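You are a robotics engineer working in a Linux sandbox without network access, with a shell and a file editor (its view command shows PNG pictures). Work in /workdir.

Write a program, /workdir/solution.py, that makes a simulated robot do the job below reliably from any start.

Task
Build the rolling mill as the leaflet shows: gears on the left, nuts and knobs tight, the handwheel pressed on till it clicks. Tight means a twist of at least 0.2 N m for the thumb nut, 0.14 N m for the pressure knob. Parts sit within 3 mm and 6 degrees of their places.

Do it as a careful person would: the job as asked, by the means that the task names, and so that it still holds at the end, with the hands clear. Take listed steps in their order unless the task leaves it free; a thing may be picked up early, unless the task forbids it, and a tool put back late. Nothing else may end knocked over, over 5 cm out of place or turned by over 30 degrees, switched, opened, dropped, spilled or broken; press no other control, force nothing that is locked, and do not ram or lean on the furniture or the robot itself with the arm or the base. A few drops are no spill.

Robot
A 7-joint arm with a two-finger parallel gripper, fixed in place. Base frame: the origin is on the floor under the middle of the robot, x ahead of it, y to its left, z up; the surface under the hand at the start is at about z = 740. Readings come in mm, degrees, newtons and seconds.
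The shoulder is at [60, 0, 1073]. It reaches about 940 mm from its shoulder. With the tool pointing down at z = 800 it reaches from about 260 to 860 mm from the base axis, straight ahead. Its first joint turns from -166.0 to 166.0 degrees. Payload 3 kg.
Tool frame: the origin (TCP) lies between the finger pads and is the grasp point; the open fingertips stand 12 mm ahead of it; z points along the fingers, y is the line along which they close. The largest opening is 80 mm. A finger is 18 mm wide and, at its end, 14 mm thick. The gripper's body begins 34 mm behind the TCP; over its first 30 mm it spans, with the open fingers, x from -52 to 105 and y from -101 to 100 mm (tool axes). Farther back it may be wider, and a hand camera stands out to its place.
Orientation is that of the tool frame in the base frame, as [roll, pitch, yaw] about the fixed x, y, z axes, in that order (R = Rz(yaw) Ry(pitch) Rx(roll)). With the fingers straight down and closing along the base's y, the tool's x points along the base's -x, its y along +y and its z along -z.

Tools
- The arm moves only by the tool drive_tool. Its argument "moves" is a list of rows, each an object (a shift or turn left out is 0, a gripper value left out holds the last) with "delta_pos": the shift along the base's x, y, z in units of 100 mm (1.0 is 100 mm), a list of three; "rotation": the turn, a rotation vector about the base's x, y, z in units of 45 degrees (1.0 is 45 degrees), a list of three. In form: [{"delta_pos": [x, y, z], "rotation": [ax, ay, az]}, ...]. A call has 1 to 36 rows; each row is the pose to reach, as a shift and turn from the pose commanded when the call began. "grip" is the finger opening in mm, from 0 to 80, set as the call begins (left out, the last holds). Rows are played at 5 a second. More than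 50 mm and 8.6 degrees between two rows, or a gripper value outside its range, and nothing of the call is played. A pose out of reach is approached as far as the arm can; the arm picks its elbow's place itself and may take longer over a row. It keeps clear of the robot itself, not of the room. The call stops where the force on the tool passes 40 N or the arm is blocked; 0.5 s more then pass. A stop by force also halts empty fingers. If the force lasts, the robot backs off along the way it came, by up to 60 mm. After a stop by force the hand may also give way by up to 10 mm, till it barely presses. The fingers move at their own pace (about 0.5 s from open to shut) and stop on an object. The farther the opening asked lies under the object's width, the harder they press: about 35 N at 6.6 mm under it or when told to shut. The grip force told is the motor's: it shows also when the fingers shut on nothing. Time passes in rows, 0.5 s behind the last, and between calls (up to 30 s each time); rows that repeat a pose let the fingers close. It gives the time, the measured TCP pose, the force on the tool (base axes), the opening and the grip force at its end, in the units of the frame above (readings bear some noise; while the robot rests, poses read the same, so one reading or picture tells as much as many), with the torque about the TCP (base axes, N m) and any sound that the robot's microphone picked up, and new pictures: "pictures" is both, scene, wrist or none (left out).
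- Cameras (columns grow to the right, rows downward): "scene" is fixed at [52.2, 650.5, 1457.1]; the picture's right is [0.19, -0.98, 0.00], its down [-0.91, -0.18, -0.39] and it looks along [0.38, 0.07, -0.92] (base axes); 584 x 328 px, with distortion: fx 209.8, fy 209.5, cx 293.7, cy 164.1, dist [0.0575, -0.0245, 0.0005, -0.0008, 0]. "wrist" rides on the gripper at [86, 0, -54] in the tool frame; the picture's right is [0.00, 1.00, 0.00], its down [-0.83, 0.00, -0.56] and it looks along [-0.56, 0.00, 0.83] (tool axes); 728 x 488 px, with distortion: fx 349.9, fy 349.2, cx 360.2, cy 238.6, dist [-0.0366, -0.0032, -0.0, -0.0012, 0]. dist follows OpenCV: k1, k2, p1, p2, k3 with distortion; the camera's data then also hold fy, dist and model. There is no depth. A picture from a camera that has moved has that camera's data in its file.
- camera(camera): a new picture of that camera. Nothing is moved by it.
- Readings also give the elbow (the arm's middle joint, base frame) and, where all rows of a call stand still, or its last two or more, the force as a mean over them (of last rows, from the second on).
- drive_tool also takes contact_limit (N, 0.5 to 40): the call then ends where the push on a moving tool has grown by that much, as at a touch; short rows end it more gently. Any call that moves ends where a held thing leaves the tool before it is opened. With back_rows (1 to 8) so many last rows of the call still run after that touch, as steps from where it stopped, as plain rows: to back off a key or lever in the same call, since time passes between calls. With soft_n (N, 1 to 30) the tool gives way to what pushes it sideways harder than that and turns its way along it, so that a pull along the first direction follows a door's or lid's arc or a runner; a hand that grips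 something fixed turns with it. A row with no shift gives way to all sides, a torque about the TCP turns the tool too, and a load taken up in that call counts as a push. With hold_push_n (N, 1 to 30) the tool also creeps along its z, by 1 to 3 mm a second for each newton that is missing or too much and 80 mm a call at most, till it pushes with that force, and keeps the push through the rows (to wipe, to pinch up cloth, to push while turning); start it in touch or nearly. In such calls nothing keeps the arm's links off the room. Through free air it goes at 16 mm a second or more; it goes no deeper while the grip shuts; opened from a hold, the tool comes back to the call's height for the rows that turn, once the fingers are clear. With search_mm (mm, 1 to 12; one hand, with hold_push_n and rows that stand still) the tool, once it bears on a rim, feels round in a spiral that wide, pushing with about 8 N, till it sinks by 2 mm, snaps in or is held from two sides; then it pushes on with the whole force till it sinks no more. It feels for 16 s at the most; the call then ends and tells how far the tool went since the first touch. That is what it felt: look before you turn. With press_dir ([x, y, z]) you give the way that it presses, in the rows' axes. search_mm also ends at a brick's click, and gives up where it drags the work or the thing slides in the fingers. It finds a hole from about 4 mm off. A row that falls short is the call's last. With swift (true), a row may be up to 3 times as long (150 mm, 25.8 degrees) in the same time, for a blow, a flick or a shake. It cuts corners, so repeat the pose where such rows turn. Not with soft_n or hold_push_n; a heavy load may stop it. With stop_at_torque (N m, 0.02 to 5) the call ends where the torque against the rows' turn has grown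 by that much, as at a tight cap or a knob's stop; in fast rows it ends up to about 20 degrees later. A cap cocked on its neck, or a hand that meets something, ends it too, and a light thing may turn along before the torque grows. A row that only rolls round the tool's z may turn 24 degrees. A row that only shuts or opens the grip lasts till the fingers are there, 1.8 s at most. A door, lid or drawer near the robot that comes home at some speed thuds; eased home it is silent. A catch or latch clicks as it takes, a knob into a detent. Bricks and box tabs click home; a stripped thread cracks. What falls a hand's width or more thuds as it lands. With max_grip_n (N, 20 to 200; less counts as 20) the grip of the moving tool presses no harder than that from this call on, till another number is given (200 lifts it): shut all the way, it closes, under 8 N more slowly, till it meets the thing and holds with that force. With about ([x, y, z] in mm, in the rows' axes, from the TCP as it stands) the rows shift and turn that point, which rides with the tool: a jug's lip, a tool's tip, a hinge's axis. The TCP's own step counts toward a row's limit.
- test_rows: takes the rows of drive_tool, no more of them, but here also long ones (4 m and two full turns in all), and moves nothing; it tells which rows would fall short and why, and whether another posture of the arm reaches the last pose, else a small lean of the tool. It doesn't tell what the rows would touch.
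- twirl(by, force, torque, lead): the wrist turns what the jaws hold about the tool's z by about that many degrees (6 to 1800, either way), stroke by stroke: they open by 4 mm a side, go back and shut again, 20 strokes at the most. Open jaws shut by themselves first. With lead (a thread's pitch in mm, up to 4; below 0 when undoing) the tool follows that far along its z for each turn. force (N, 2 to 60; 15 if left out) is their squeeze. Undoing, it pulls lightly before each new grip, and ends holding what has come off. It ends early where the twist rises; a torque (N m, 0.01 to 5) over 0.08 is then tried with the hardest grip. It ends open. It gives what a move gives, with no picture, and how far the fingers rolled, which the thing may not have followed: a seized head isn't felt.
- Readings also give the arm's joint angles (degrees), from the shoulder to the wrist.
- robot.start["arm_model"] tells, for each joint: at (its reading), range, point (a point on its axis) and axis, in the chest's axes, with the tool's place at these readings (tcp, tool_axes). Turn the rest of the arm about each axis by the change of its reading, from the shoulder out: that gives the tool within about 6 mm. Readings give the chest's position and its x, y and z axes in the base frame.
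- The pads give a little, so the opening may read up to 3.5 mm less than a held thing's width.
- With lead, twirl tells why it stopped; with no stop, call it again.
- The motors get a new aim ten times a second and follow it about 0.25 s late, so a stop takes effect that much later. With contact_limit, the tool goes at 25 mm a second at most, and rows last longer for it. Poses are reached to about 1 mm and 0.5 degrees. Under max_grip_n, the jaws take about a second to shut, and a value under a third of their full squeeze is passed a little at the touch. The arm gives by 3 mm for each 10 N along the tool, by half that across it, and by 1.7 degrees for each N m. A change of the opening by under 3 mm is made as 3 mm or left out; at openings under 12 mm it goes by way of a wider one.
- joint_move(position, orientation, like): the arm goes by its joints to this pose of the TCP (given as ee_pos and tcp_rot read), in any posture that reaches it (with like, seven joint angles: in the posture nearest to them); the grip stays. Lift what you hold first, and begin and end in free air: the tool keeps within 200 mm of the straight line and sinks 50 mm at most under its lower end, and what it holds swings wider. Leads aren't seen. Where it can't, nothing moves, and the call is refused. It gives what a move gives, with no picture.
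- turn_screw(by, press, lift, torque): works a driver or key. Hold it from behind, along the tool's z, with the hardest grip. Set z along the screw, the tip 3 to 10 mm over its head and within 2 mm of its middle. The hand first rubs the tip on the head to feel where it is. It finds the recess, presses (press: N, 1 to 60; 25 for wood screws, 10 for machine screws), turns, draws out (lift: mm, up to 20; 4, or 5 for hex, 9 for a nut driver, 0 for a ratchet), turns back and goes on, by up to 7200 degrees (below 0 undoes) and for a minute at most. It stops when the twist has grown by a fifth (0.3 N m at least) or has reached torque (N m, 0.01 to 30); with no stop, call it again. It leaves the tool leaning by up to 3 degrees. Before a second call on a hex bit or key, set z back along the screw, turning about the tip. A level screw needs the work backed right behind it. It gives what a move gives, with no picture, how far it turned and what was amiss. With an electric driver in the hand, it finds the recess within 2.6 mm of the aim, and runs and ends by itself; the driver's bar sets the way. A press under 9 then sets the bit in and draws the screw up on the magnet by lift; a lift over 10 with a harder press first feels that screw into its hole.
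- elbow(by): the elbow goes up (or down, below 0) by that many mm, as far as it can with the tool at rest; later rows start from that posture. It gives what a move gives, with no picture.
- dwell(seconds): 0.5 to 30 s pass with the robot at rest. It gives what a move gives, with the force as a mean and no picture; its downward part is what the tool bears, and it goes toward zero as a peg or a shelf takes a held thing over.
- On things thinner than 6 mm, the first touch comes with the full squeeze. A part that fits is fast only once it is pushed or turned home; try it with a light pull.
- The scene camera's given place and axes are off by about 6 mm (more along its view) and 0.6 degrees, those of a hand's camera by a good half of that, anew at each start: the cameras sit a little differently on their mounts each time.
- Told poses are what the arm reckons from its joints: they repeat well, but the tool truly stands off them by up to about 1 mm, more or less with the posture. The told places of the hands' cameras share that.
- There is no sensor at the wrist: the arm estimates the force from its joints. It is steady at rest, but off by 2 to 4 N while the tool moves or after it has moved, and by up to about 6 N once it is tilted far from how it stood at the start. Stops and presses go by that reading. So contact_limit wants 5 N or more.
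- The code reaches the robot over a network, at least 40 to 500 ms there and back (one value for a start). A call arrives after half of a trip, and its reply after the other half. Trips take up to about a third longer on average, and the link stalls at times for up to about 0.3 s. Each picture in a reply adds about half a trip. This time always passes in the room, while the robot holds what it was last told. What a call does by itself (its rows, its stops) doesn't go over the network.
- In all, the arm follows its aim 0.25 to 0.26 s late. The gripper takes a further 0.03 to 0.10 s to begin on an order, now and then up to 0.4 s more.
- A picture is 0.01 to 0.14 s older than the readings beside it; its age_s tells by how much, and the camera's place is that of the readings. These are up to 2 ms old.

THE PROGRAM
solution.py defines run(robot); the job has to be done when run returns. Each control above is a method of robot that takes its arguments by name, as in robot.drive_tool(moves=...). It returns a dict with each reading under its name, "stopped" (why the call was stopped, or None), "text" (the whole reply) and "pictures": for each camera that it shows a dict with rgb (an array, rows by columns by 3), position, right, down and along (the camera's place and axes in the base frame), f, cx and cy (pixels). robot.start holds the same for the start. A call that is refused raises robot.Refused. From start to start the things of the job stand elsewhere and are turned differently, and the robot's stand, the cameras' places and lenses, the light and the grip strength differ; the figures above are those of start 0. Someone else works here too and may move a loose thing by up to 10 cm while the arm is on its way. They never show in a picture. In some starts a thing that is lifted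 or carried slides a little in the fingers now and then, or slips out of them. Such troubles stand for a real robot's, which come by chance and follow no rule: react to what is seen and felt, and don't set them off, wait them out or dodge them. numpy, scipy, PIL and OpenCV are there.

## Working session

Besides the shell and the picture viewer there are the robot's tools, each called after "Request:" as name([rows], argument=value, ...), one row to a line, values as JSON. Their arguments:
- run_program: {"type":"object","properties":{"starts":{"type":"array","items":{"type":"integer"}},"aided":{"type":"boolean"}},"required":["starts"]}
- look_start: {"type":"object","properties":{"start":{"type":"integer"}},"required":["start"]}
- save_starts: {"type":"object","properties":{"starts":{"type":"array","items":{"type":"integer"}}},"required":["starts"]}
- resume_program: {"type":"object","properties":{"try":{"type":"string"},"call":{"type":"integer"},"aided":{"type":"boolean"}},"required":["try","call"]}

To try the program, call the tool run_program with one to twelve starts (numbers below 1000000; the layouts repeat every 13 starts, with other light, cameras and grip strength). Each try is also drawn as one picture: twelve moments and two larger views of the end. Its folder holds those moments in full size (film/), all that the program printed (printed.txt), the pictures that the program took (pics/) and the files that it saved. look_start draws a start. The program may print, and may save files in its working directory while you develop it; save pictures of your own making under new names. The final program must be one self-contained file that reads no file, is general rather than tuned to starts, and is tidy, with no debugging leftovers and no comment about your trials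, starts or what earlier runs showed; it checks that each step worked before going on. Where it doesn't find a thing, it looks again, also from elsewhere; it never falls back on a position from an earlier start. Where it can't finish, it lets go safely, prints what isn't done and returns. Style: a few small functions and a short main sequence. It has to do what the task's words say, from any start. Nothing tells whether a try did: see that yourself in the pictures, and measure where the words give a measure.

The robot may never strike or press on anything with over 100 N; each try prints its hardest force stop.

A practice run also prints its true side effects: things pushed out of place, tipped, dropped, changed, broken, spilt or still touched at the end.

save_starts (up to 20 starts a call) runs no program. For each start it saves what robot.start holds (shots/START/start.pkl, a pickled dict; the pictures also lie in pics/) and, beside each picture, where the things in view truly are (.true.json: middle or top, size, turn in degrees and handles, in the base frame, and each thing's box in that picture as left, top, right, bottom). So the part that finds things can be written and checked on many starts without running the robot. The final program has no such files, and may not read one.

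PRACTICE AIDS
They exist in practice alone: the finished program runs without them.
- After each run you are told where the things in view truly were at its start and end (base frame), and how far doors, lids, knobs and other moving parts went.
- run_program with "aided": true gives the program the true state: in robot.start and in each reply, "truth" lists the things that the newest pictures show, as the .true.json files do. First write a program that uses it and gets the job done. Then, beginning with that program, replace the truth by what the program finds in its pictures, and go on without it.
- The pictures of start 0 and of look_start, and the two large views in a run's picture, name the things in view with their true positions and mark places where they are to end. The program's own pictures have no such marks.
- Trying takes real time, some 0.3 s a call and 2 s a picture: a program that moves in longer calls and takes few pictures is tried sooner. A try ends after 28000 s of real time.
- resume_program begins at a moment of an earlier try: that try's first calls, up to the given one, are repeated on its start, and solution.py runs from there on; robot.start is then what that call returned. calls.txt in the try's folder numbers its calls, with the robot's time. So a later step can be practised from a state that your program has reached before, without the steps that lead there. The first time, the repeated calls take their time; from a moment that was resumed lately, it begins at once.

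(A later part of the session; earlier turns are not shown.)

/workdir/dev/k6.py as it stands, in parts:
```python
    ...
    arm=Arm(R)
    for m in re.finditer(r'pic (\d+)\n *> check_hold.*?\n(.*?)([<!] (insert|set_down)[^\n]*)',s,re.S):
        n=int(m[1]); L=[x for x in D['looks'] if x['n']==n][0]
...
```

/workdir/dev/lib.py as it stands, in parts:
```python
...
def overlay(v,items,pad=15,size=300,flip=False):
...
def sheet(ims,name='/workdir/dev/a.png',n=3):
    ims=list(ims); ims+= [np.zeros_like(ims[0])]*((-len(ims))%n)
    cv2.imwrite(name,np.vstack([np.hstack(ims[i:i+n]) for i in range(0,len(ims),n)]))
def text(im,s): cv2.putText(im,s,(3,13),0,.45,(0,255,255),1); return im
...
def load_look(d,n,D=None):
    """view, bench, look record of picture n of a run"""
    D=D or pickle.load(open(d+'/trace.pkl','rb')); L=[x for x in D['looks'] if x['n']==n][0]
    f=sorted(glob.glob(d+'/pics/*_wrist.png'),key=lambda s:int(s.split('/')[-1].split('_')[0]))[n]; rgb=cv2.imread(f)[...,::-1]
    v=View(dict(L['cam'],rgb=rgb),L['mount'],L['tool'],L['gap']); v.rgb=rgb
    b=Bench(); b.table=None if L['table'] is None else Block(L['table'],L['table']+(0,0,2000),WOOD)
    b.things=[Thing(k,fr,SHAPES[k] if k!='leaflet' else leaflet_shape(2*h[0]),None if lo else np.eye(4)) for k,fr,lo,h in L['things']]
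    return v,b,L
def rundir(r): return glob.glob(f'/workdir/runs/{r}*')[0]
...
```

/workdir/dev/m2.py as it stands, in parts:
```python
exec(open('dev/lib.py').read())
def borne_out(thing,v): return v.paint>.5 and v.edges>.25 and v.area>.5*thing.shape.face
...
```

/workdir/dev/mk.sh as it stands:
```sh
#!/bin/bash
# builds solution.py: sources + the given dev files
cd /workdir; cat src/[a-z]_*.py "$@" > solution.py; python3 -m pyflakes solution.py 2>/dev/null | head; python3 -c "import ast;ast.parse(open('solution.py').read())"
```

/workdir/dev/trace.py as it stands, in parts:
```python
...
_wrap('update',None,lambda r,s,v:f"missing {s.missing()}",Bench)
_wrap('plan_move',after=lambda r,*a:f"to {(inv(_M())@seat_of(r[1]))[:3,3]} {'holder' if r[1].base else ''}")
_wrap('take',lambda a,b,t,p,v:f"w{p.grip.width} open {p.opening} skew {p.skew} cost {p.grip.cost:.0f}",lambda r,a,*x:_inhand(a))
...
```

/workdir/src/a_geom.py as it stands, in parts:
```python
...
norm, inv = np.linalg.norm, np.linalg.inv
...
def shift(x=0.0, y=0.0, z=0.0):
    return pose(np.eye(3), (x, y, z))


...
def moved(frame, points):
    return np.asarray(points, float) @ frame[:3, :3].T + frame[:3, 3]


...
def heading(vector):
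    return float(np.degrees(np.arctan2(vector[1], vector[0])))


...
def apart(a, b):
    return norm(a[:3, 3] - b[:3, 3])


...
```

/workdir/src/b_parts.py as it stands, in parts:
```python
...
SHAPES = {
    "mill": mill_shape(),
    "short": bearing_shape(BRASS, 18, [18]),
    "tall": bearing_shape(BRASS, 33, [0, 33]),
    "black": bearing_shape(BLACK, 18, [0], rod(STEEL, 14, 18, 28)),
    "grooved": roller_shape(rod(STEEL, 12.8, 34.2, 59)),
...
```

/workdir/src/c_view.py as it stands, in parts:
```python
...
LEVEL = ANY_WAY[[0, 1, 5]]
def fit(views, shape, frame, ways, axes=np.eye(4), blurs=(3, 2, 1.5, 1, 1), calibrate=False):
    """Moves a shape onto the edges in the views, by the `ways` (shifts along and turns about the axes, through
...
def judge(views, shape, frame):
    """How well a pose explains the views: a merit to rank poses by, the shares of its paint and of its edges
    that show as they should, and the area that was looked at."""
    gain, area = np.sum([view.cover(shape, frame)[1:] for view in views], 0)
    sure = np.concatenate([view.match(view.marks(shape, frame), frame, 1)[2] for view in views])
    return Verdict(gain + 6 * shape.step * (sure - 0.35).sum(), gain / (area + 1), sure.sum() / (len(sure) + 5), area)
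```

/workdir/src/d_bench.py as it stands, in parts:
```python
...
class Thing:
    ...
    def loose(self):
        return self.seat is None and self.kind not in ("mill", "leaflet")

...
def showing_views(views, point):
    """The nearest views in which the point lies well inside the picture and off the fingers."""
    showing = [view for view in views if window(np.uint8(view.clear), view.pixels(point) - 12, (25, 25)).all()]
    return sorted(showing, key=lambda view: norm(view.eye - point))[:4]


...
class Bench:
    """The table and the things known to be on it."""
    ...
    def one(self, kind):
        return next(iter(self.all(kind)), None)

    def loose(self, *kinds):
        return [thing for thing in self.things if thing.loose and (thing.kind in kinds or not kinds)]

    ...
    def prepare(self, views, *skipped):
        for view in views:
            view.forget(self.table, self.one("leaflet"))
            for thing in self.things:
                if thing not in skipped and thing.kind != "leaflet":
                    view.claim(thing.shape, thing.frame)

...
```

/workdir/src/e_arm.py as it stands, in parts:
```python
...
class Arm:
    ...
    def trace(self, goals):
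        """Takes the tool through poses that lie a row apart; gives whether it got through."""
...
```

```bash
cd /workdir; sed -i "s/_wrap('plan_move',after=lambda r,\*a:f/_wrap('drag_out',lambda a,b,t:_d(t)); _wrap('plan_move',after=lambda r,*a:r and f/" dev/trace.py; cat > dev/r.py <<'E'
RESUME=('/workdir/runs/044_start77/trace.pkl',1,2)
_bi=Bench.__init__
def _b2(s): _bi(s); s.fallen.add('short')
Bench.__init__=_b2
E
dev/mk.sh dev/trace.py dev/r.py; cat dev/drop.py dev/cfg.py | cut -c1-200
```

```text
# ---- dev only: lets parts fall by opening the fingers, to practise the recovery
_D=dict(plan=None,armed=None,rng=None)
def _fall(arm):
    _D['armed']=None; _log('DROP at',(inv(_M())@arm.tool)[:3,3]); _T.calls+=1
    arm.robot.drive_tool(moves=[{}]*3,grip=min(80,arm.gap+7)); arm.grip(0); _log('DROP FAILED')
_enter0,_check0,_trace0,_run0=enter,check_hold,Arm.trace,run
def enter(arm,bench,place):
    step=len(_T.snaps)-1
    if place.base.kind=='mill' and _D['plan'].get(step): _D['armed']=_D['plan'][step].pop(0)
    return _enter0(arm,bench,place)
def check_hold(arm,bench,view):
    if _D['armed'] and arm.held: _fall(arm)
    return _check0(arm,bench,view)
def _trace(self,goals):
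    if _D['armed'] and _D['armed']<1 and self.held:
        _trace0(self,goals[:max(1,int(len(goals)*_D['armed']))]); _fall(self)
    return _trace0(self,goals)
Arm.trace=_trace
def run(robot):
    seed=int(sum(robot.start['ee_pos'])*10); rng=np.random.default_rng(seed)
    a,b=GROUPS[seed%len(GROUPS)]
    _D['plan']={s:[1 if rng.random()<HOVERP else rng.uniform(.5,1)] for s in range(a,b) if rng.random()<DROPP or s==13}
    _log('PLAN',_D['plan']); del STEPS[b:]
    _run0(robot)
GROUPS=[(0,6),(5,11),(9,14)]; DROPP=.7; HOVERP=.35
```

Request:
resume_program(try="044_start77", call=190, aided=false)

```text
start 77: the program ran to its end; ended at 938 s after 114 calls; force stops 0; side effects: none; picture: runs/051_start77/film.png
truly, at the start (base frame, mm): short bearing middle [647.0, 270.0, 749.0], turned 158.0 degrees; tall bearing middle [691.0, 187.0, 756.0], turned 56.0 degrees; black bearing middle [559.0, 369.0, 754.0], turned -90.0 degrees; short bearing middle [349.0, -161.0, 749.0], turned 108.0 degrees; tall bearing middle [350.0, -46.0, 756.0], turned -64.0 degrees; black bearing middle [707.0, 99.0, 754.0], turned -64.0 degrees; grooved roller middle [411.0, 376.0, 764.0], turned 1.0 degrees; plain roller middle [485.0, 369.0, 764.0], turned -176.0 degrees; mill bridge middle [609.0, 5.0, 756.0], turned -89.0 degrees; thumb nut middle [387.0, 134.0, 747.0], turned 126.0 degrees; pressure knob middle [520.0, -234.0, 752.0], turned -102.0 degrees; thumb nut middle [328.0, 163.0, 747.0], turned 57.0 degrees; pressure knob middle [714.0, -129.0, 752.0], turned 69.0 degrees; red handwheel middle [453.0, -39.0, 758.0], turned -89.0 degrees; screw holder middle [570.0, -140.0, 748.0], turned -90.0 degrees
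truly, at the end (base frame, mm): short bearing middle [530.0, 117.0, 776.0], turned 90.0 degrees; tall bearing middle [691.0, 187.0, 756.0], turned 56.0 degrees; black bearing middle [559.0, 369.0, 754.0], turned -90.0 degrees; short bearing middle [530.0, 213.0, 775.0], turned 90.0 degrees; tall bearing middle [350.0, -46.0, 756.0], turned -64.0 degrees; black bearing middle [707.0, 99.0, 754.0], turned -64.0 degrees; grooved roller middle [411.0, 376.0, 764.0], turned 1.0 degrees; plain roller middle [485.0, 369.0, 764.0], turned -176.0 degrees; mill bridge middle [609.0, 5.0, 756.0], turned -89.0 degrees; thumb nut middle [387.0, 134.0, 747.0], turned 126.0 degrees; pressure knob middle [520.0, -234.0, 752.0], turned -102.0 degrees; thumb nut middle [328.0, 163.0, 747.0], turned 57.0 degrees; pressure knob middle [714.0, -129.0, 752.0], turned 69.0 degrees; red handwheel middle [453.0, -39.0, 758.0], turned -89.0 degrees; roller rest middle [448.0, 373.0, 746.0], turned -86.0 degrees; leaflet middle [849.0, 188.0, 873.0], turned -91.0 degrees
Trying again: the short bearing had to be drawn into the open.
calls 196 pics 21 cpu 37 t 938
```

```bash
cd /workdir; sed -n '/> drag_out/,/< locate/p' runs/051_start77/log.txt | grep -v 'pic ' | cut -c1-170 | head -40; grep -v '^ *\. ' runs/051_start77/log.txt | grep '< \(locate\|plan_move\|take\|insert\|feel_top\)' | cut -c1-130
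```

```text
 > drag_out short[-12.7 -12.3  22.2] r0 
  . 111 751s d3 {'grip': 0.0} [-40.5  57.6 219.4] t2 F [-0.5  1.5  1.8] g 0.0 q-22,14,44,124,-13,45,-171  
  . 112 755s d12  [-12.7 -90.6 140.1] t72 F [ 0.8 -1.1  2.7] g 0.0 q-2,4,40,164,-139,64,-10  
  . 113 756s d4  [-12.1 -91.7  51.4] t72 F [ 0.7 -2.   3.9] g 0.0 q3,29,31,159,-147,83,-10  
  . 114 759s d10  [-13.3 -20.1  51. ] t72 F [ 0.2 -1.1  1.9] g 0.0 q1,30,26,150,-153,75,-13  
  . 115 760s d2  [-12.3 -20.7  51.8] t73 F [ 0.3 -0.8  1.6] g 0.0 q1,31,26,150,-153,76,-13  
  . 116 762s d8 {'contact_limit': 7.0} [-12.9 -21.1  44. ] t73 F [0.7 0.  4.1] g 0.0 q2,32,26,149,-153,77,-13  row 7: touch; the commanded pose now lies on the row's line
  . 117 763s d4 {'contact_limit': 5.0} [-12.9 -21.3  44. ] t73 F [1.  0.  3.7] g 0.0 q2,32,25,149,-153,77,-13  row 3: touch; the commanded pose now lies on the row's line
  . 118 767s d19 {'hold_push_n': 10} [-12.5 -91.4  37.2] t73 F [ 1.8 -2.2  3.3] g 0.0 q5,32,28,158,-148,86,-9  
  . 119 769s d5  [ -12.6 -108.6   57.2] t73 F [ 1.2 -2.5  4.2] g 0.0 q5,27,31,162,-144,85,-8  
 < drag_out  cpu1.4
! mount the short bearing had to be drawn into the open
> recover 
 . 120 770s d3  [ -12.2 -108.5   96.9] t73 F [ 1.5 -1.1  2.5] g 0.0 q4,16,35,165,-140,76,-9  
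 . 121 772s d3 {'grip': 80.0} [ -12.2 -108.5   96.9] t73 F [ 1.4 -1.1  2.5] g 80.0 q4,16,35,164,-140,76,-9  
 > unwind 
  . 122 775s d9  [ -12.2 -109.3  330.6] t72 F [ 0.8 -0.5  3.7] g 80.0 q3,-43,28,165,-122,19,-30  
  . 123 778s j [-47.2 -38.3 370. ] q26,-13,0,128,-0,66,-97 
 < unwind  cpu0.0
 . 124 780s d6  [ 55.4 -51.5 237.3] t2 F [ 0.7 -0.1  2.9] g 80.0 q20,-12,-5,147,-4,45,-96  
 . 126 785s d20  [ -38.7 -152.7  237.2] t2 F [-0.4  0.9  2.1] g 80.0 q12,-23,21,156,13,48,43  
 . 128 791s d21  [-85.8 -91.2 221.8] t7 F [-1.   0.   2.3] g 80.0 q24,-4,11,139,-4,51,-85  
 . 129 796s d20  [-131.4  -38.4  208.7] t14 F [0.8 1.5 2.3] g 80.0 q22,11,16,122,-12,60,-205  
 . 131 799s d14  [ 32.1  36.4 209.3] t14 F [-1.1  1.2  0.7] g 80.0 q10,11,3,122,8,60,-152  
 > update 
 < update missing [] cpu6.0
< recover  cpu7.7
> mount short again
 > locate short
  . 133 811s d21  [-13.8 -66.3 153.3] t5 F [0.4 0.8 1.5] g 80.0 q22,2,2,146,5,36,-2  
  . 134 813s d8  [-21.9 -96.2 136.6] t2 F [ 0.4 -0.4  1.3] g 80.0 q23,0,3,152,4,29,44  
  . 136 816s d3  [-21.8 -96.2 170. ] t2 F [0.3 1.2 1.4] g 80.0 q23,-5,3,152,4,35,44  
  . 137 820s d21  [-21.5 -94.1 170.1] t20 F [-0.6  0.3  2.4] g 80.0 q24,-7,1,158,-42,21,-53  
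  . 138 823s d8  [-21.1 -93.7 169.8] t26 F [ 0.5 -0.5  2.5] g 80.0 q24,-7,2,157,-61,21,-77  
  . 139 824s d3  [-21.  -93.2 137.2] t26 F [0.7 0.  3.1] g 80.0 q22,-0,2,155,-71,20,-68  
  > review short[-12.4 -70.9  15.7] r0 
  < review short[-12.5 -71.7  16.8] r0  cpu0.9
  > update 
  < update missing [] cpu0.1
 < locate short[-12.5 -71.7  16.8] r0  cpu2.8
 < locate short[-12.7 -12.3  22.2] r0  cpu14.6
 < plan_move None cpu5.6
 < locate short[-12.5 -71.7  16.8] r0  cpu2.8
 < plan_move to [-380.  -80.    0.]  cpu0.9
 < take tcp in part [ 0.   0.3 20.5] pivot 0.3  cpu0.4
 < locate short[-379.7  -80.3    9. ] r0  cpu1.6
 < take tcp in part [-0.  -0.9 13.7] pivot 0.0  cpu0.2
 < insert left [ 0.4  0.6 48.8] cpu0.5
  < feel_top high -3.5 cpu0.2
```

```bash
cd /workdir; cp -r src old/src_051; sed -i 's/rng.uniform(.5,1)/rng.uniform(.8,1)/' dev/drop.py; echo 'GROUPS=[(0,5),(0,5),(3,8)]; DROPP=.85; HOVERP=.1' > dev/cfg.py; dev/mk.sh dev/trace.py dev/cfg.py dev/drop.py
```

```text
(no output)
```

Request:
run_program(starts=[62,63,64,65,66,67,68,73], aided=true)

```text
start 62: the program ran to its end; ended at 640 s after 262 calls; force stops 0; side effects: none; picture: runs/052_start62/film.png
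truly, at the start (base frame, mm): short bearing middle [546.0, 627.0, 749.0], turned 111.0 degrees; tall bearing middle [375.0, 229.0, 756.0], turned 6.0 degrees; black bearing middle [707.0, 482.0, 754.0], turned 0.0 degrees; short bearing middle [683.0, 194.0, 749.0], turned -52.0 degrees; tall bearing middle [738.0, 320.0, 756.0], turned 46.0 degrees; black bearing middle [789.0, -30.0, 754.0], turned 89.0 degrees; grooved roller middle [523.0, 435.0, 764.0], turned 28.0 degrees; plain roller middle [592.0, 464.0, 764.0], turned -149.0 degrees; mill bridge middle [625.0, 105.0, 756.0], turned -5.0 degrees; thumb nut middle [391.0, 312.0, 747.0], turned -63.0 degrees; pressure knob middle [419.0, -92.0, 752.0], turned 177.0 degrees; thumb nut middle [474.0, 304.0, 747.0], turned -19.0 degrees; pressure knob middle [702.0, -130.0, 752.0], turned -86.0 degrees; red handwheel middle [429.0, 105.0, 758.0], turned -34.0 degrees; screw holder middle [620.0, -40.0, 748.0], turned -90.0 degrees
truly, at the end (base frame, mm): short bearing middle [399.0, 427.0, 749.0], turned -83.0 degrees; tall bearing middle [375.0, 229.0, 756.0], turned 6.0 degrees; black bearing middle [707.0, 482.0, 754.0], turned 0.0 degrees; short bearing middle [580.0, 217.0, 775.0], turned 90.0 degrees; tall bearing middle [738.0, 320.0, 756.0], turned 46.0 degrees; black bearing middle [789.0, -30.0, 754.0], turned 89.0 degrees; grooved roller middle [524.0, 436.0, 764.0], turned -148.0 degrees; plain roller middle [592.0, 464.0, 764.0], turned -144.0 degrees; mill bridge middle [625.0, 105.0, 756.0], turned -5.0 degrees; thumb nut middle [391.0, 312.0, 747.0], turned -63.0 degrees; thumb nut middle [474.0, 304.0, 747.0], turned -19.0 degrees; pressure knob middle [702.0, -130.0, 752.0], turned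 -86.0 degrees; red handwheel middle [429.0, 105.0, 758.0], turned -34.0 degrees; roller rest middle [557.0, 450.0, 746.0], turned -58.0 degrees
Trying again: the short bearing slipped out of the fingers.
Trying again: the short bearing lies where the hand cannot take it.
Trying again: the short bearing lies where the hand cannot take it.
Trying again: the short bearing lies where the hand cannot take it.
Trying again: the short bearing lies where the hand cannot take it.
Trying again: the short bearing lies where the hand cannot take it.
Trying again: the short bearing lies where the hand cannot take it.
Trying again: the short bearing lies where the hand cannot take it.
Trying again: the short bearing lies where the hand cannot take it.
Trying again: the short bearing slipped out of the fingers.
Trying again: the short bearing slipped out of the fingers.
Trying again: the short bearing slipped out of the fingers.
Stopped: the short bearing could not be mounted. Not mounted: short bearing, grooved roller, tall bearing, tall bearing.
calls 262 pics 68 cpu 135 t 640

start 63: the program ran to its end; ended at 1025 s after 465 calls; force stops 2, the hardest at 43 N; side effects: none; picture: runs/052_start63/film.png
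truly, at the start (base frame, mm): short bearing middle [349.0, 407.0, 749.0], turned -80.0 degrees; tall bearing middle [408.0, 723.0, 756.0], turned -119.0 degrees; black bearing middle [370.0, 560.0, 754.0], turned 109.0 degrees; short bearing middle [387.0, 287.0, 749.0], turned -124.0 degrees; tall bearing middle [642.0, 381.0, 756.0], turned -59.0 degrees; black bearing middle [396.0, 226.0, 754.0], turned 160.0 degrees; grooved roller middle [512.0, 621.0, 764.0], turned -7.0 degrees; plain roller middle [585.0, 605.0, 764.0], turned 176.0 degrees; mill bridge middle [622.0, 224.0, 756.0], turned -91.0 degrees; thumb nut middle [425.0, 477.0, 747.0], turned 166.0 degrees; pressure knob middle [510.0, 16.0, 752.0], turned 163.0 degrees; thumb nut middle [434.0, 399.0, 747.0], turned -109.0 degrees; pressure knob middle [752.0, 140.0, 752.0], turned 152.0 degrees; red handwheel middle [490.0, 214.0, 758.0], turned 94.0 degrees; screw holder middle [570.0, 110.0, 748.0], turned -90.0 degrees
truly, at the end (base frame, mm): short bearing middle [530.0, 368.0, 775.0], turned -90.0 degrees; tall bearing middle [531.0, 463.0, 800.0], turned 90.0 degrees; black bearing middle [370.0, 560.0, 754.0], turned 109.0 degrees; tall bearing middle [531.0, 368.0, 800.0], turned -90.0 degrees; black bearing middle [396.0, 226.0, 754.0], turned 160.0 degrees; grooved roller middle [530.0, 421.0, 784.0], turned 180.0 degrees; plain roller middle [585.0, 605.0, 764.0], turned 175.0 degrees; mill bridge middle [622.0, 224.0, 756.0], turned -91.0 degrees; thumb nut middle [425.0, 477.0, 747.0], turned 166.0 degrees; pressure knob middle [510.0, 16.0, 752.0], turned 163.0 degrees; thumb nut middle [434.0, 399.0, 747.0], turned -109.0 degrees; pressure knob middle [752.0, 140.0, 752.0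], turned 152.0 degrees; red handwheel middle [490.0, 214.0, 758.0], turned 94.0 degrees; roller rest middle [549.0, 613.0, 746.0], turned -94.0 degrees; leaflet middle [822.0, 479.0, 873.0], turned -85.0 degrees; screw holder middle [570.0, 110.0, 748.0], turned -90.0 degrees
Trying again: the short bearing slipped out of the fingers.
Trying again: the short bearing slipped out of the fingers.
Trying again: the short bearing stays 61 mm above its seat.
Trying again: the short bearing stays 63 mm above its seat.
Trying again: the short bearing stays 63 mm above its seat.
Trying again: the tall bearing slipped out of the fingers.
Trying again: the tall bearing slipped out of the fingers.
The rolling mill is built.
calls 465 pics 81 cpu 96 t 1025

start 64: the program ran to its end; ended at 636 s after 271 calls; force stops 0; side effects: none; picture: runs/052_start64/film.png
truly, at the start (base frame, mm): short bearing middle [647.0, 270.0, 749.0], turned 158.0 degrees; tall bearing middle [691.0, 187.0, 756.0], turned 56.0 degrees; black bearing middle [559.0, 369.0, 754.0], turned -90.0 degrees; short bearing middle [349.0, -161.0, 749.0], turned 108.0 degrees; tall bearing middle [350.0, -46.0, 756.0], turned -64.0 degrees; black bearing middle [707.0, 99.0, 754.0], turned -64.0 degrees; grooved roller middle [411.0, 376.0, 764.0], turned 1.0 degrees; plain roller middle [485.0, 369.0, 764.0], turned -176.0 degrees; mill bridge middle [609.0, 5.0, 756.0], turned -89.0 degrees; thumb nut middle [387.0, 134.0, 747.0], turned 126.0 degrees; pressure knob middle [520.0, -234.0, 752.0], turned -102.0 degrees; thumb nut middle [328.0, 163.0, 747.0], turned 57.0 degrees; pressure knob middle [714.0, -129.0, 752.0], turned 69.0 degrees; red handwheel middle [453.0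, -39.0, 758.0], turned -89.0 degrees; screw holder middle [570.0, -140.0, 748.0], turned -90.0 degrees
truly, at the end (base frame, mm): short bearing middle [530.0, 117.0, 776.0], turned 90.0 degrees; tall bearing middle [691.0, 187.0, 756.0], turned 56.0 degrees; black bearing middle [559.0, 369.0, 754.0], turned -90.0 degrees; short bearing middle [563.0, 27.0, 758.0], turned -128.0 degrees; tall bearing middle [350.0, -46.0, 756.0], turned -64.0 degrees; black bearing middle [707.0, 99.0, 754.0], turned -64.0 degrees; grooved roller middle [411.0, 376.0, 764.0], turned 1.0 degrees; plain roller middle [485.0, 369.0, 764.0], turned -176.0 degrees; mill bridge middle [609.0, 5.0, 756.0], turned -89.0 degrees; thumb nut middle [387.0, 134.0, 747.0], turned 126.0 degrees; pressure knob middle [520.0, -234.0, 752.0], turned -102.0 degrees; thumb nut middle [328.0, 163.0, 747.0], turned 57.0 degrees; pressure knob middle [714.0, -129.0, 752.0], turned 69.0 degrees; red handwheel middle [453.0, -39.0, 758.0], turned -89.0 degrees; screw holder middle [570.0, -140.0, 748.0], turned -90.0 degrees; leaflet middle [849.0, 188.0, 873.0], turned -91.0 degrees
Trying again: the short bearing slipped out of the fingers.
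Trying again: the short bearing slipped out of the fingers.
Trying again: the short bearing slipped out of the fingers.
Stopped: no short bearing was found. Not mounted: short bearing, grooved roller, tall bearing, tall bearing.
calls 271 pics 82 cpu 102 t 635

start 65: the program ran to its end; ended at 1237 s after 595 calls; force stops 0; side effects: mill top on the floor; mill mid was dropped, not set down; mill top was dropped, not set down; picture: runs/052_start65/film.png
truly, at the start (base frame, mm): short bearing middle [251.0, 831.0, 749.0], turned -142.0 degrees; tall bearing middle [65.0, 647.0, 756.0], turned -52.0 degrees; black bearing middle [-76.0, 704.0, 754.0], turned 150.0 degrees; short bearing middle [226.0, 322.0, 749.0], turned -58.0 degrees; tall bearing middle [206.0, 433.0, 756.0], turned -19.0 degrees; black bearing middle [512.0, 302.0, 754.0], turned 148.0 degrees; grooved roller middle [18.0, 767.0, 764.0], turned 46.0 degrees; plain roller middle [75.0, 817.0, 764.0], turned -130.0 degrees; mill bridge middle [413.0, 550.0, 756.0], turned -122.0 degrees; thumb nut middle [90.0, 700.0, 747.0], turned 140.0 degrees; pressure knob middle [390.0, 264.0, 752.0], turned -55.0 degrees; thumb nut middle [47.0, 547.0, 747.0], turned -38.0 degrees; pressure knob middle [514.0, 486.0, 752.0], turned -130.0 degrees; red handwheel middle [317.0, 400.0, 758.0], turned -61.0 degrees; screw holder middle [467.0, 410.0, 748.0], turned -45.0 degrees
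truly, at the end (base frame, mm): tall bearing middle [256.0, 564.0, 800.0], turned 135.0 degrees; short bearing middle [256.0, 564.0, 775.0], turned -45.0 degrees; tall bearing middle [189.0, 631.0, 801.0], turned -45.0 degrees; black bearing middle [256.0, 565.0, 831.0], turned 135.0 degrees; grooved roller middle [218.0, 602.0, 784.0], turned 45.0 degrees; plain roller middle [227.0, 594.0, 817.0], turned 45.0 degrees; mill bridge middle [413.0, 550.0, 756.0], turned -122.0 degrees; thumb nut middle [90.0, 700.0, 747.0], turned 140.0 degrees; pressure knob middle [390.0, 264.0, 752.0], turned -55.0 degrees; thumb nut middle [47.0, 547.0, 747.0], turned -38.0 degrees; pressure knob middle [514.0, 486.0, 752.0], turned -130.0 degrees; red handwheel middle [361.0, 393.0, 758.0], turned -62.0 degrees; leaflet middle [433.0, 840.0, 873.0], turned -43.0 degrees; roller rest middle [46.0, 792.0, 746.0], turned -40.0 degrees; screw holder middle [467.0, 410.0, 748.0], turned -45.0 degrees
Trying again: the tall bearing slipped out of the fingers.
Trying again: the tall bearing slipped out of the fingers.
Trying again: the plain roller slipped out of the fingers.
Trying again: the black bearing slipped out of the fingers.
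Stopped: no black bearing was found. Not mounted: black bearing.
calls 595 pics 126 cpu 154 t 1236

start 66: the program ran to its end; ended at 1058 s after 474 calls; force stops 0; side effects: mill mid was dropped, not set down; mill roll low was dropped, not set down; mill low was dropped, not set down; mill mid was dropped, not set down; picture: runs/052_start66/film.png
truly, at the start (base frame, mm): short bearing middle [53.0, 701.0, 749.0], turned 70.0 degrees; tall bearing middle [150.0, 595.0, 756.0], turned -148.0 degrees; black bearing middle [396.0, 743.0, 754.0], turned -68.0 degrees; short bearing middle [554.0, 315.0, 749.0], turned 151.0 degrees; tall bearing middle [460.0, 349.0, 756.0], turned 38.0 degrees; black bearing middle [493.0, 207.0, 754.0], turned 112.0 degrees; grooved roller middle [154.0, 771.0, 764.0], turned 39.0 degrees; plain roller middle [217.0, 812.0, 764.0], turned -138.0 degrees; mill bridge middle [536.0, 573.0, 756.0], turned 48.0 degrees; thumb nut middle [199.0, 524.0, 747.0], turned -148.0 degrees; pressure knob middle [681.0, 284.0, 752.0], turned -40.0 degrees; thumb nut middle [245.0, 591.0, 747.0], turned 14.0 degrees; pressure knob middle [727.0, 554.0, 752.0], turned -3.0 degrees; red handwheel middle [445.0, 483.0, 758.0], turned -46.0 degrees
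truly, at the end (base frame, mm): short bearing middle [398.0, 564.0, 775.0], turned -45.0 degrees; tall bearing middle [331.0, 631.0, 801.0], turned -45.0 degrees; black bearing middle [396.0, 743.0, 754.0], turned -68.0 degrees; tall bearing middle [398.0, 564.0, 801.0], turned 135.0 degrees; black bearing middle [493.0, 207.0, 754.0], turned 112.0 degrees; grooved roller middle [361.0, 601.0, 784.0], turned 45.0 degrees; plain roller middle [217.0, 813.0, 764.0], turned 45.0 degrees; mill bridge middle [537.0, 574.0, 756.0], turned 48.0 degrees; thumb nut middle [199.0, 524.0, 747.0], turned -148.0 degrees; pressure knob middle [681.0, 284.0, 752.0], turned -40.0 degrees; thumb nut middle [245.0, 591.0, 747.0], turned 14.0 degrees; pressure knob middle [727.0, 554.0, 752.0], turned -3.0 degrees; red handwheel middle [445.0, 478.0, 758.0], turned -48.0 degrees; roller rest middle [186.0, 792.0, 746.0], turned -48.0 degrees; leaflet middle [553.0, 829.0, 873.0], turned -43.0 degrees; screw holder middle [608.0, 410.0, 748.0], turned -45.0 degrees
Trying again: the short bearing slipped out of the fingers.
Trying again: the grooved roller slipped out of the fingers.
Trying again: the grooved roller had to be drawn into the open.
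Trying again: the tall bearing slipped out of the fingers.
Trying again: the tall bearing slipped out of the fingers.
The rolling mill is built.
calls 474 pics 88 cpu 123 t 1058

start 67: the program ran to its end; ended at 521 s after 159 calls; force stops 0; side effects: none; picture: runs/052_start67/film.png
truly, at the start (base frame, mm): short bearing middle [194.0, 452.0, 749.0], turned -64.0 degrees; tall bearing middle [79.0, 657.0, 756.0], turned 87.0 degrees; black bearing middle [-29.0, 723.0, 754.0], turned -103.0 degrees; short bearing middle [136.0, 487.0, 749.0], turned -24.0 degrees; tall bearing middle [256.0, 276.0, 756.0], turned -129.0 degrees; black bearing middle [403.0, 269.0, 754.0], turned 143.0 degrees; grooved roller middle [151.0, 702.0, 764.0], turned 54.0 degrees; plain roller middle [201.0, 758.0, 764.0], turned -123.0 degrees; mill bridge middle [445.0, 501.0, 756.0], turned 94.0 degrees; thumb nut middle [80.0, 524.0, 747.0], turned -63.0 degrees; pressure knob middle [462.0, 355.0, 770.0], turned -47.0 degrees; thumb nut middle [295.0, 407.0, 747.0], turned -38.0 degrees; pressure knob middle [509.0, 291.0, 752.0], turned -116.0 degrees; red handwheel middle [346.0, 338.0, 758.0], turned -144.0 degrees
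truly, at the end (base frame, mm): short bearing middle [261.0, 574.0, 763.0], turned 122.0 degrees; tall bearing middle [79.0, 657.0, 756.0], turned 87.0 degrees; black bearing middle [-29.0, 723.0, 754.0], turned -103.0 degrees; short bearing middle [136.0, 487.0, 749.0], turned -24.0 degrees; tall bearing middle [256.0, 276.0, 756.0], turned -129.0 degrees; black bearing middle [403.0, 269.0, 754.0], turned 143.0 degrees; grooved roller middle [151.0, 702.0, 764.0], turned 54.0 degrees; plain roller middle [201.0, 758.0, 764.0], turned -123.0 degrees; mill bridge middle [445.0, 501.0, 756.0], turned 94.0 degrees; thumb nut middle [80.0, 524.0, 747.0], turned -63.0 degrees; pressure knob middle [462.0, 355.0, 770.0], turned -47.0 degrees; thumb nut middle [295.0, 407.0, 747.0], turned -38.0 degrees; pressure knob middle [509.0, 291.0, 752.0], turned -116.0 degrees; red handwheel middle [346.0, 338.0, 758.0], turned -144.0 degrees; roller rest middle [176.0, 730.0, 746.0], turned -33.0 degrees; screw holder middle [488.0, 379.0, 748.0], turned -47.0 degrees
Trying again: the short bearing slipped out of the fingers.
Trying again: the short bearing lies where the hand cannot take it.
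Trying again: the short bearing lies where the hand cannot take it.
Trying again: the short bearing lies where the hand cannot take it.
Trying again: the short bearing lies where the hand cannot take it.
Trying again: the short bearing lies where the hand cannot take it.
Trying again: the short bearing lies where the hand cannot take it.
Trying again: the short bearing lies where the hand cannot take it.
Trying again: the short bearing lies where the hand cannot take it.
Trying again: the short bearing lies where the hand cannot take it.
Trying again: the short bearing lies where the hand cannot take it.
Trying again: the short bearing lies where the hand cannot take it.
Stopped: the short bearing could not be mounted. Not mounted: short bearing, short bearing, grooved roller, tall bearing, tall bearing.
calls 159 pics 58 cpu 220 t 521

start 68: the program ran to its end; ended at 1254 s after 626 calls; force stops 0; side effects: none; picture: runs/052_start68/film.png
truly, at the start (base frame, mm): short bearing middle [153.0, 596.0, 749.0], turned -169.0 degrees; tall bearing middle [28.0, 700.0, 756.0], turned 53.0 degrees; black bearing middle [83.0, 630.0, 754.0], turned 126.0 degrees; short bearing middle [638.0, 559.0, 749.0], turned -154.0 degrees; tall bearing middle [439.0, 308.0, 756.0], turned 69.0 degrees; black bearing middle [521.0, 497.0, 754.0], turned 97.0 degrees; grooved roller middle [101.0, 765.0, 764.0], turned 26.0 degrees; plain roller middle [171.0, 791.0, 764.0], turned -151.0 degrees; mill bridge middle [470.0, 556.0, 756.0], turned 41.0 degrees; thumb nut middle [108.0, 477.0, 747.0], turned -84.0 degrees; pressure knob middle [548.0, 318.0, 752.0], turned -54.0 degrees; thumb nut middle [203.0, 572.0, 747.0], turned -138.0 degrees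; pressure knob middle [610.0, 490.0, 770.0], turned -49.0 degrees; red handwheel middle [347.0, 402.0, 758.0], turned -30.0 degrees; screw holder middle [584.0, 467.0, 748.0], turned -49.0 degrees
truly, at the end (base frame, mm): short bearing middle [327.0, 564.0, 775.0], turned -45.0 degrees; tall bearing middle [260.0, 631.0, 801.0], turned -45.0 degrees; black bearing middle [260.0, 631.0, 831.0], turned 135.0 degrees; tall bearing middle [327.0, 564.0, 801.0], turned -45.0 degrees; black bearing middle [327.0, 564.0, 831.0], turned 135.0 degrees; grooved roller middle [290.0, 601.0, 784.0], turned -135.0 degrees; plain roller middle [298.0, 593.0, 817.0], turned 45.0 degrees; mill bridge middle [470.0, 556.0, 756.0], turned 41.0 degrees; thumb nut middle [108.0, 477.0, 747.0], turned -84.0 degrees; thumb nut middle [203.0, 572.0, 747.0], turned -138.0 degrees; pressure knob middle [610.0, 490.0, 770.0], turned -49.0 degrees; red handwheel middle [347.0, 402.0, 758.0], turned -30.0 degrees; roller rest middle [137.0, 779.0, 746.0], turned -61.0 degrees; leaflet middle [504.0, 786.0, 873.0], turned -46.0 degrees; screw holder middle [584.0, 467.0, 748.0], turned -49.0 degrees
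Trying again: the tall bearing slipped out of the fingers.
Trying again: the tall bearing slipped out of the fingers.
Trying again: the tall bearing slipped out of the fingers.
Trying again: the plain roller slipped out of the fingers.
Trying again: the black bearing slipped out of the fingers.
Trying again: the black bearing slipped out of the fingers.
Trying again: the black bearing slipped out of the fingers.
The rolling mill is built.
calls 626 pics 114 cpu 123 t 1254

start 73: the program ran to its end; ended at 762 s after 365 calls; force stops 0; side effects: none; picture: runs/052_start73/film.png
truly, at the start (base frame, mm): short bearing middle [508.0, 543.0, 749.0], turned 71.0 degrees; tall bearing middle [694.0, 259.0, 756.0], turned -115.0 degrees; black bearing middle [385.0, 397.0, 754.0], turned -129.0 degrees; short bearing middle [393.0, 78.0, 749.0], turned -81.0 degrees; tall bearing middle [728.0, 161.0, 756.0], turned -103.0 degrees; black bearing middle [450.0, -65.0, 754.0], turned 174.0 degrees; grooved roller middle [621.0, 413.0, 764.0], turned -16.0 degrees; plain roller middle [691.0, 385.0, 764.0], turned 167.0 degrees; mill bridge middle [687.0, -59.0, 756.0], turned -175.0 degrees; thumb nut middle [514.0, 284.0, 747.0], turned -120.0 degrees; pressure knob middle [553.0, -97.0, 752.0], turned -128.0 degrees; thumb nut middle [479.0, 158.0, 747.0], turned -71.0 degrees; pressure knob middle [714.0, -252.0, 752.0], turned -37.0 degrees; red handwheel middle [530.0, 6.0, 758.0], turned -80.0 degrees; screw holder middle [620.0, -140.0, 748.0], turned -90.0 degrees
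truly, at the end (base frame, mm): short bearing middle [580.0, 213.0, 775.0], turned -90.0 degrees; tall bearing middle [580.0, 118.0, 800.0], turned 90.0 degrees; black bearing middle [385.0, 397.0, 754.0], turned -129.0 degrees; short bearing middle [580.0, 117.0, 775.0], turned -90.0 degrees; tall bearing middle [532.0, 400.0, 752.0], turned -78.0 degrees; black bearing middle [450.0, -65.0, 754.0], turned 174.0 degrees; grooved roller middle [580.0, 171.0, 784.0], turned 0.0 degrees; plain roller middle [691.0, 385.0, 764.0], turned 168.0 degrees; mill bridge middle [687.0, -59.0, 756.0], turned -175.0 degrees; thumb nut middle [514.0, 284.0, 747.0], turned -120.0 degrees; pressure knob middle [553.0, -97.0, 752.0], turned -128.0 degrees; thumb nut middle [479.0, 158.0, 747.0], turned -71.0 degrees; pressure knob middle [714.0, -252.0, 752.0], turned -37.0 degrees; red handwheel middle [530.0, 6.0, 758.0], turned -80.0 degrees; roller rest middle [656.0, 399.0, 746.0], turned -103.0 degrees; leaflet middle [897.0, 259.0, 873.0], turned -90.0 degrees
Trying again: the tall bearing slipped out of the fingers.
Trying again: the tall bearing slipped out of the fingers.
Trying again: the tall bearing is no longer where it was.
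Trying again: the tall bearing is no longer where it was.
Trying again: the tall bearing is no longer where it was.
Trying again: the tall bearing is no longer where it was.
Trying again: the tall bearing is no longer where it was.
Trying again: the tall bearing is no longer where it was.
Trying again: the tall bearing is no longer where it was.
Trying again: the tall bearing is no longer where it was.
Trying again: the tall bearing is no longer where it was.
Trying again: the tall bearing is no longer where it was.
Trying again: the tall bearing is no longer where it was.
Stopped: the tall bearing could not be mounted. Not mounted: tall bearing, plain roller, black bearing, black bearing.
calls 365 pics 84 cpu 92 t 762
```

```bash
cd /workdir; cp runs/050_start92/solution.py solution.py; for s in 62 67 73 64; do echo "== $s"; grep -v '^ *\. ' runs/052_start$s/log.txt | grep '< \(locate\|plan_move\|take\|drag\|review None\)\|^! \|DROP\|> take\|< survey' | cut -c1-125 | uniq | tail -$([ $s = 62 ] && echo 30 || echo 9); done
```

```text
== 62
 < locate short[-114.5    5.1    9. ] r0 err[-0.8 -0.   0. ] tilt 0/0 cpu1.8
 < plan_move None cpu7.6
! mount the short bearing lies where the hand cannot take it
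 < locate short[-114.3    5.4    9. ] r0 err[-0.7  0.2  0. ] tilt 0/0 cpu1.7
 < plan_move None cpu7.2
! mount the short bearing lies where the hand cannot take it
 < locate short[-114.5    5.3    9. ] r0 err[-0.8  0.1  0. ] tilt 0/0 cpu1.8
 < plan_move None cpu7.3
! mount the short bearing lies where the hand cannot take it
 < locate short[-114.5    5.4    9. ] r0 err[-0.8  0.3  0. ] tilt 0/0 cpu1.8
 < plan_move None cpu7.4
! mount the short bearing lies where the hand cannot take it
 < locate short[-114.5    5.3    9. ] r0 err[-0.8  0.1  0. ] tilt 0/0 cpu1.7
 < plan_move None cpu7.3
! mount the short bearing lies where the hand cannot take it
 < locate short[-114.3    5.5    9. ] r0 err[-0.6  0.4  0. ] tilt 0/0 cpu1.7
 < plan_move to [-160. -180.    0.]  cpu3.8
 > take w40 open 52 skew 12 cost 65
 < take tcp in part [-4.1 -0.  17.6] pivot 6.2 err[-0.7 -1.  29.7] tilt 0/0 cpu0.2
 < locate short[-158.8 -179.9    9. ] r0 err[-1.  -0.1  0. ] tilt 0/0 cpu1.4
 > take w25 open 45 skew 0 cost 0
 < take tcp in part [ 0.   0.1 14.3] pivot 0.4 err[-1.1  0.2 29.7] tilt 0/0 cpu0.2
! mount the short bearing slipped out of the fingers
 < locate short[-161.5 -179.3    9. ] r0 err[-0.7  0.5 -0. ] tilt 0/0 cpu1.4
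 > take w25 open 45 skew 0 cost 0
 < take tcp in part [ 0.   0.2 14.2] pivot 0.2 err[-0.8 -0.8 29.2] tilt 0/0 cpu0.2
! mount the short bearing slipped out of the fingers
 < locate short[-162.9 -180.3    9. ] r0 err[-1.   0.5  0. ] tilt 0/0 cpu1.4
 > take w25 open 45 skew 0 cost 0
! mount the short bearing slipped out of the fingers
== 67
 < locate short[-5.5 10.1 22.1] r3 err[ 0.9 -0.1 -0.9] tilt 180/180 cpu2.9
 < plan_move None cpu12.2
! mount the short bearing lies where the hand cannot take it
 < locate short[-5.6 10.1 22. ] r3 err[ 0.9 -0.1 -1. ] tilt 180/180 cpu3.0
 < plan_move None cpu12.3
! mount the short bearing lies where the hand cannot take it
 < locate short[-6.2 10.2 22.2] r3 err[ 0.3 -0.  -0.8] tilt 180/180 cpu2.9
 < plan_move None cpu12.1
! mount the short bearing lies where the hand cannot take it
== 73
! mount the tall bearing is no longer where it was
 < locate tall[-235.2  -47.9   12.5] r2 err[-0.  -0.1  0.5] tilt 90/90 cpu1.7
 < plan_move to [-340.  -80.    0.]  cpu1.0
 > take w40 open 60 skew 0 cost 38
! mount the tall bearing is no longer where it was
 < locate tall[-235.4  -48.    12.5] r2 err[-0.2 -0.2  0.5] tilt 90/90 cpu1.7
 < plan_move to [-340.  -80.    0.]  cpu1.1
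 > take w40 open 60 skew 0 cost 38
! mount the tall bearing is no longer where it was
== 64
 > take w25 open 45 skew 0 cost 13
 < take tcp in part [ 0.   0.3 15.1] pivot 6.1 err[-0.5 -0.4 30.1] tilt 0/0 cpu0.2
 < locate short[399.6 -98.7   9. ] r0 err[-0.7  0.5  0. ] tilt 0/0 cpu1.4
 > take w25 open 45 skew 0 cost 0
 < take tcp in part [ 0.   0.1 13.9] pivot 0.1 err[-1.  -0.1 29.4] tilt 0/0 cpu0.2
   DROP at [ 66.7  14.1 170. ]
! mount the short bearing slipped out of the fingers
  < review None cpu0.9
  < review None cpu0.8
```

```bash
cd /workdir; export OMP_NUM_THREADS=1; tail -42 runs/052_start64/log.txt | grep -v '^ *\. ' | cut -c1-110 | head -20; grep -v '^ *\. ' runs/052_start64/log.txt | sed -n '/DROP at \[ 66.7/,$p' | grep '<' | cut -c1-110| head -12
cat > dev/s1.py <<'E'
exec(open('dev/lib.py').read())
import re
ims=[]
d=rundir('052_start73'); D=pickle.load(open(d+'/trace.pkl','rb')); v,b,L=load_look(d,84,D); M=b.one('mill').frame
t=min(b.loose('tall'),key=lambda t:norm(t.middle-(532,400,752))); b.prepare([v],t)
f=fit([v],t.shape,t.frame,LEVEL,blurs=(5,3,2,1.5,1.5)); print('73',judge([v],t.shape,f),judge([v],t.shape,t.frame),apart(f,t.frame))
ims.append(text(overlay(v,[(t.shape,t.frame)],40,420),'73'))
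d=rundir('052_start64'); D=pickle.load(open(d+'/trace.pkl','rb')); p=np.array([563,27,758.])
c=[]
for L in D['looks'][-45:]:
    v,b,L=load_look(d,L['n'],D)
    if showing_views([v],p): c.append((norm(v.eye-p),L['n'],v))
for _,n,v in sorted(c,key=lambda x:x[0])[:2]: ims.append(text(overlay(v,[(SHAPES['short'],shift(*p-(0,0,9)))],40,420),f'64 {n}'))
sheet(ims)
d=rundir('052_start62'); D=pickle.load(open(d+'/trace.pkl','rb')); s=open(d+'/log.txt').read(); n=int(re.findall(r'pic (\d+)',s[:s.index('cannot take')])[-1]); v,b,L=load_look(d,n,D); M=b.one('mill').frame
print([(t.kind,moved(inv(M),t.middle)[:2].round().tolist(),round(heading((inv(M)@t.frame)[:,0]))) for t in b.things if norm(moved(inv(M),t.middle)[:2]-(-114,5))<130])
E
python3 dev/s1.py
```

```text
  < unwind  cpu0.0
  > update 
  < update missing [] cpu1.7
  > review short[137.8  34.6   9. ] r0 err[-0.3  2.1 -9. ] tilt 11/24
  < review None cpu0.8
  > update 
  < update missing ['short'] cpu1.1
  > update 
  < update missing [] cpu1.7
  > review short[138.   35.    9.3] r0 err[-0.2  2.5 -8.7] tilt 11/24
  < review None cpu0.8
  > update 
  < update missing ['short'] cpu1.2
  > unwind 
  < unwind  cpu0.0
  > update 
  < update missing [] cpu1.7
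  > recover 
  < recover  cpu0.0
 < update missing [] cpu3.2
< recover  cpu4.1
  < review None cpu0.9
  < update missing ['short'] cpu1.2
  < unwind  cpu0.0
  < update missing [] cpu1.7
  < review None cpu0.8
  < update missing ['short'] cpu1.2
  < update missing [] cpu1.7
  < review None cpu0.8
  < update missing ['short'] cpu1.2
  < unwind  cpu0.0
73 Verdict(merit=np.float64(1510.6074439346548), paint=np.float64(0.2228850033111729), edges=np.float64(0.7383528250789811), area=np.float64(1656.4060675586488)) Verdict(merit=np.float64(1428.8427897913293), paint=np.float64(0.2194213295777408), edges=np.float64(0.7102439236045811), area=np.float64(1651.6265211235732)) 0.25021574700434085
[('mill', [0.0, 0.0], 0), ('plain', [-200.0, 12.0], 31), ('grooved', [-172.0, -58.0], 33), ('rest', [-185.0, -22.0], -149), ('short', [-114.0, 5.0], -175)]
```

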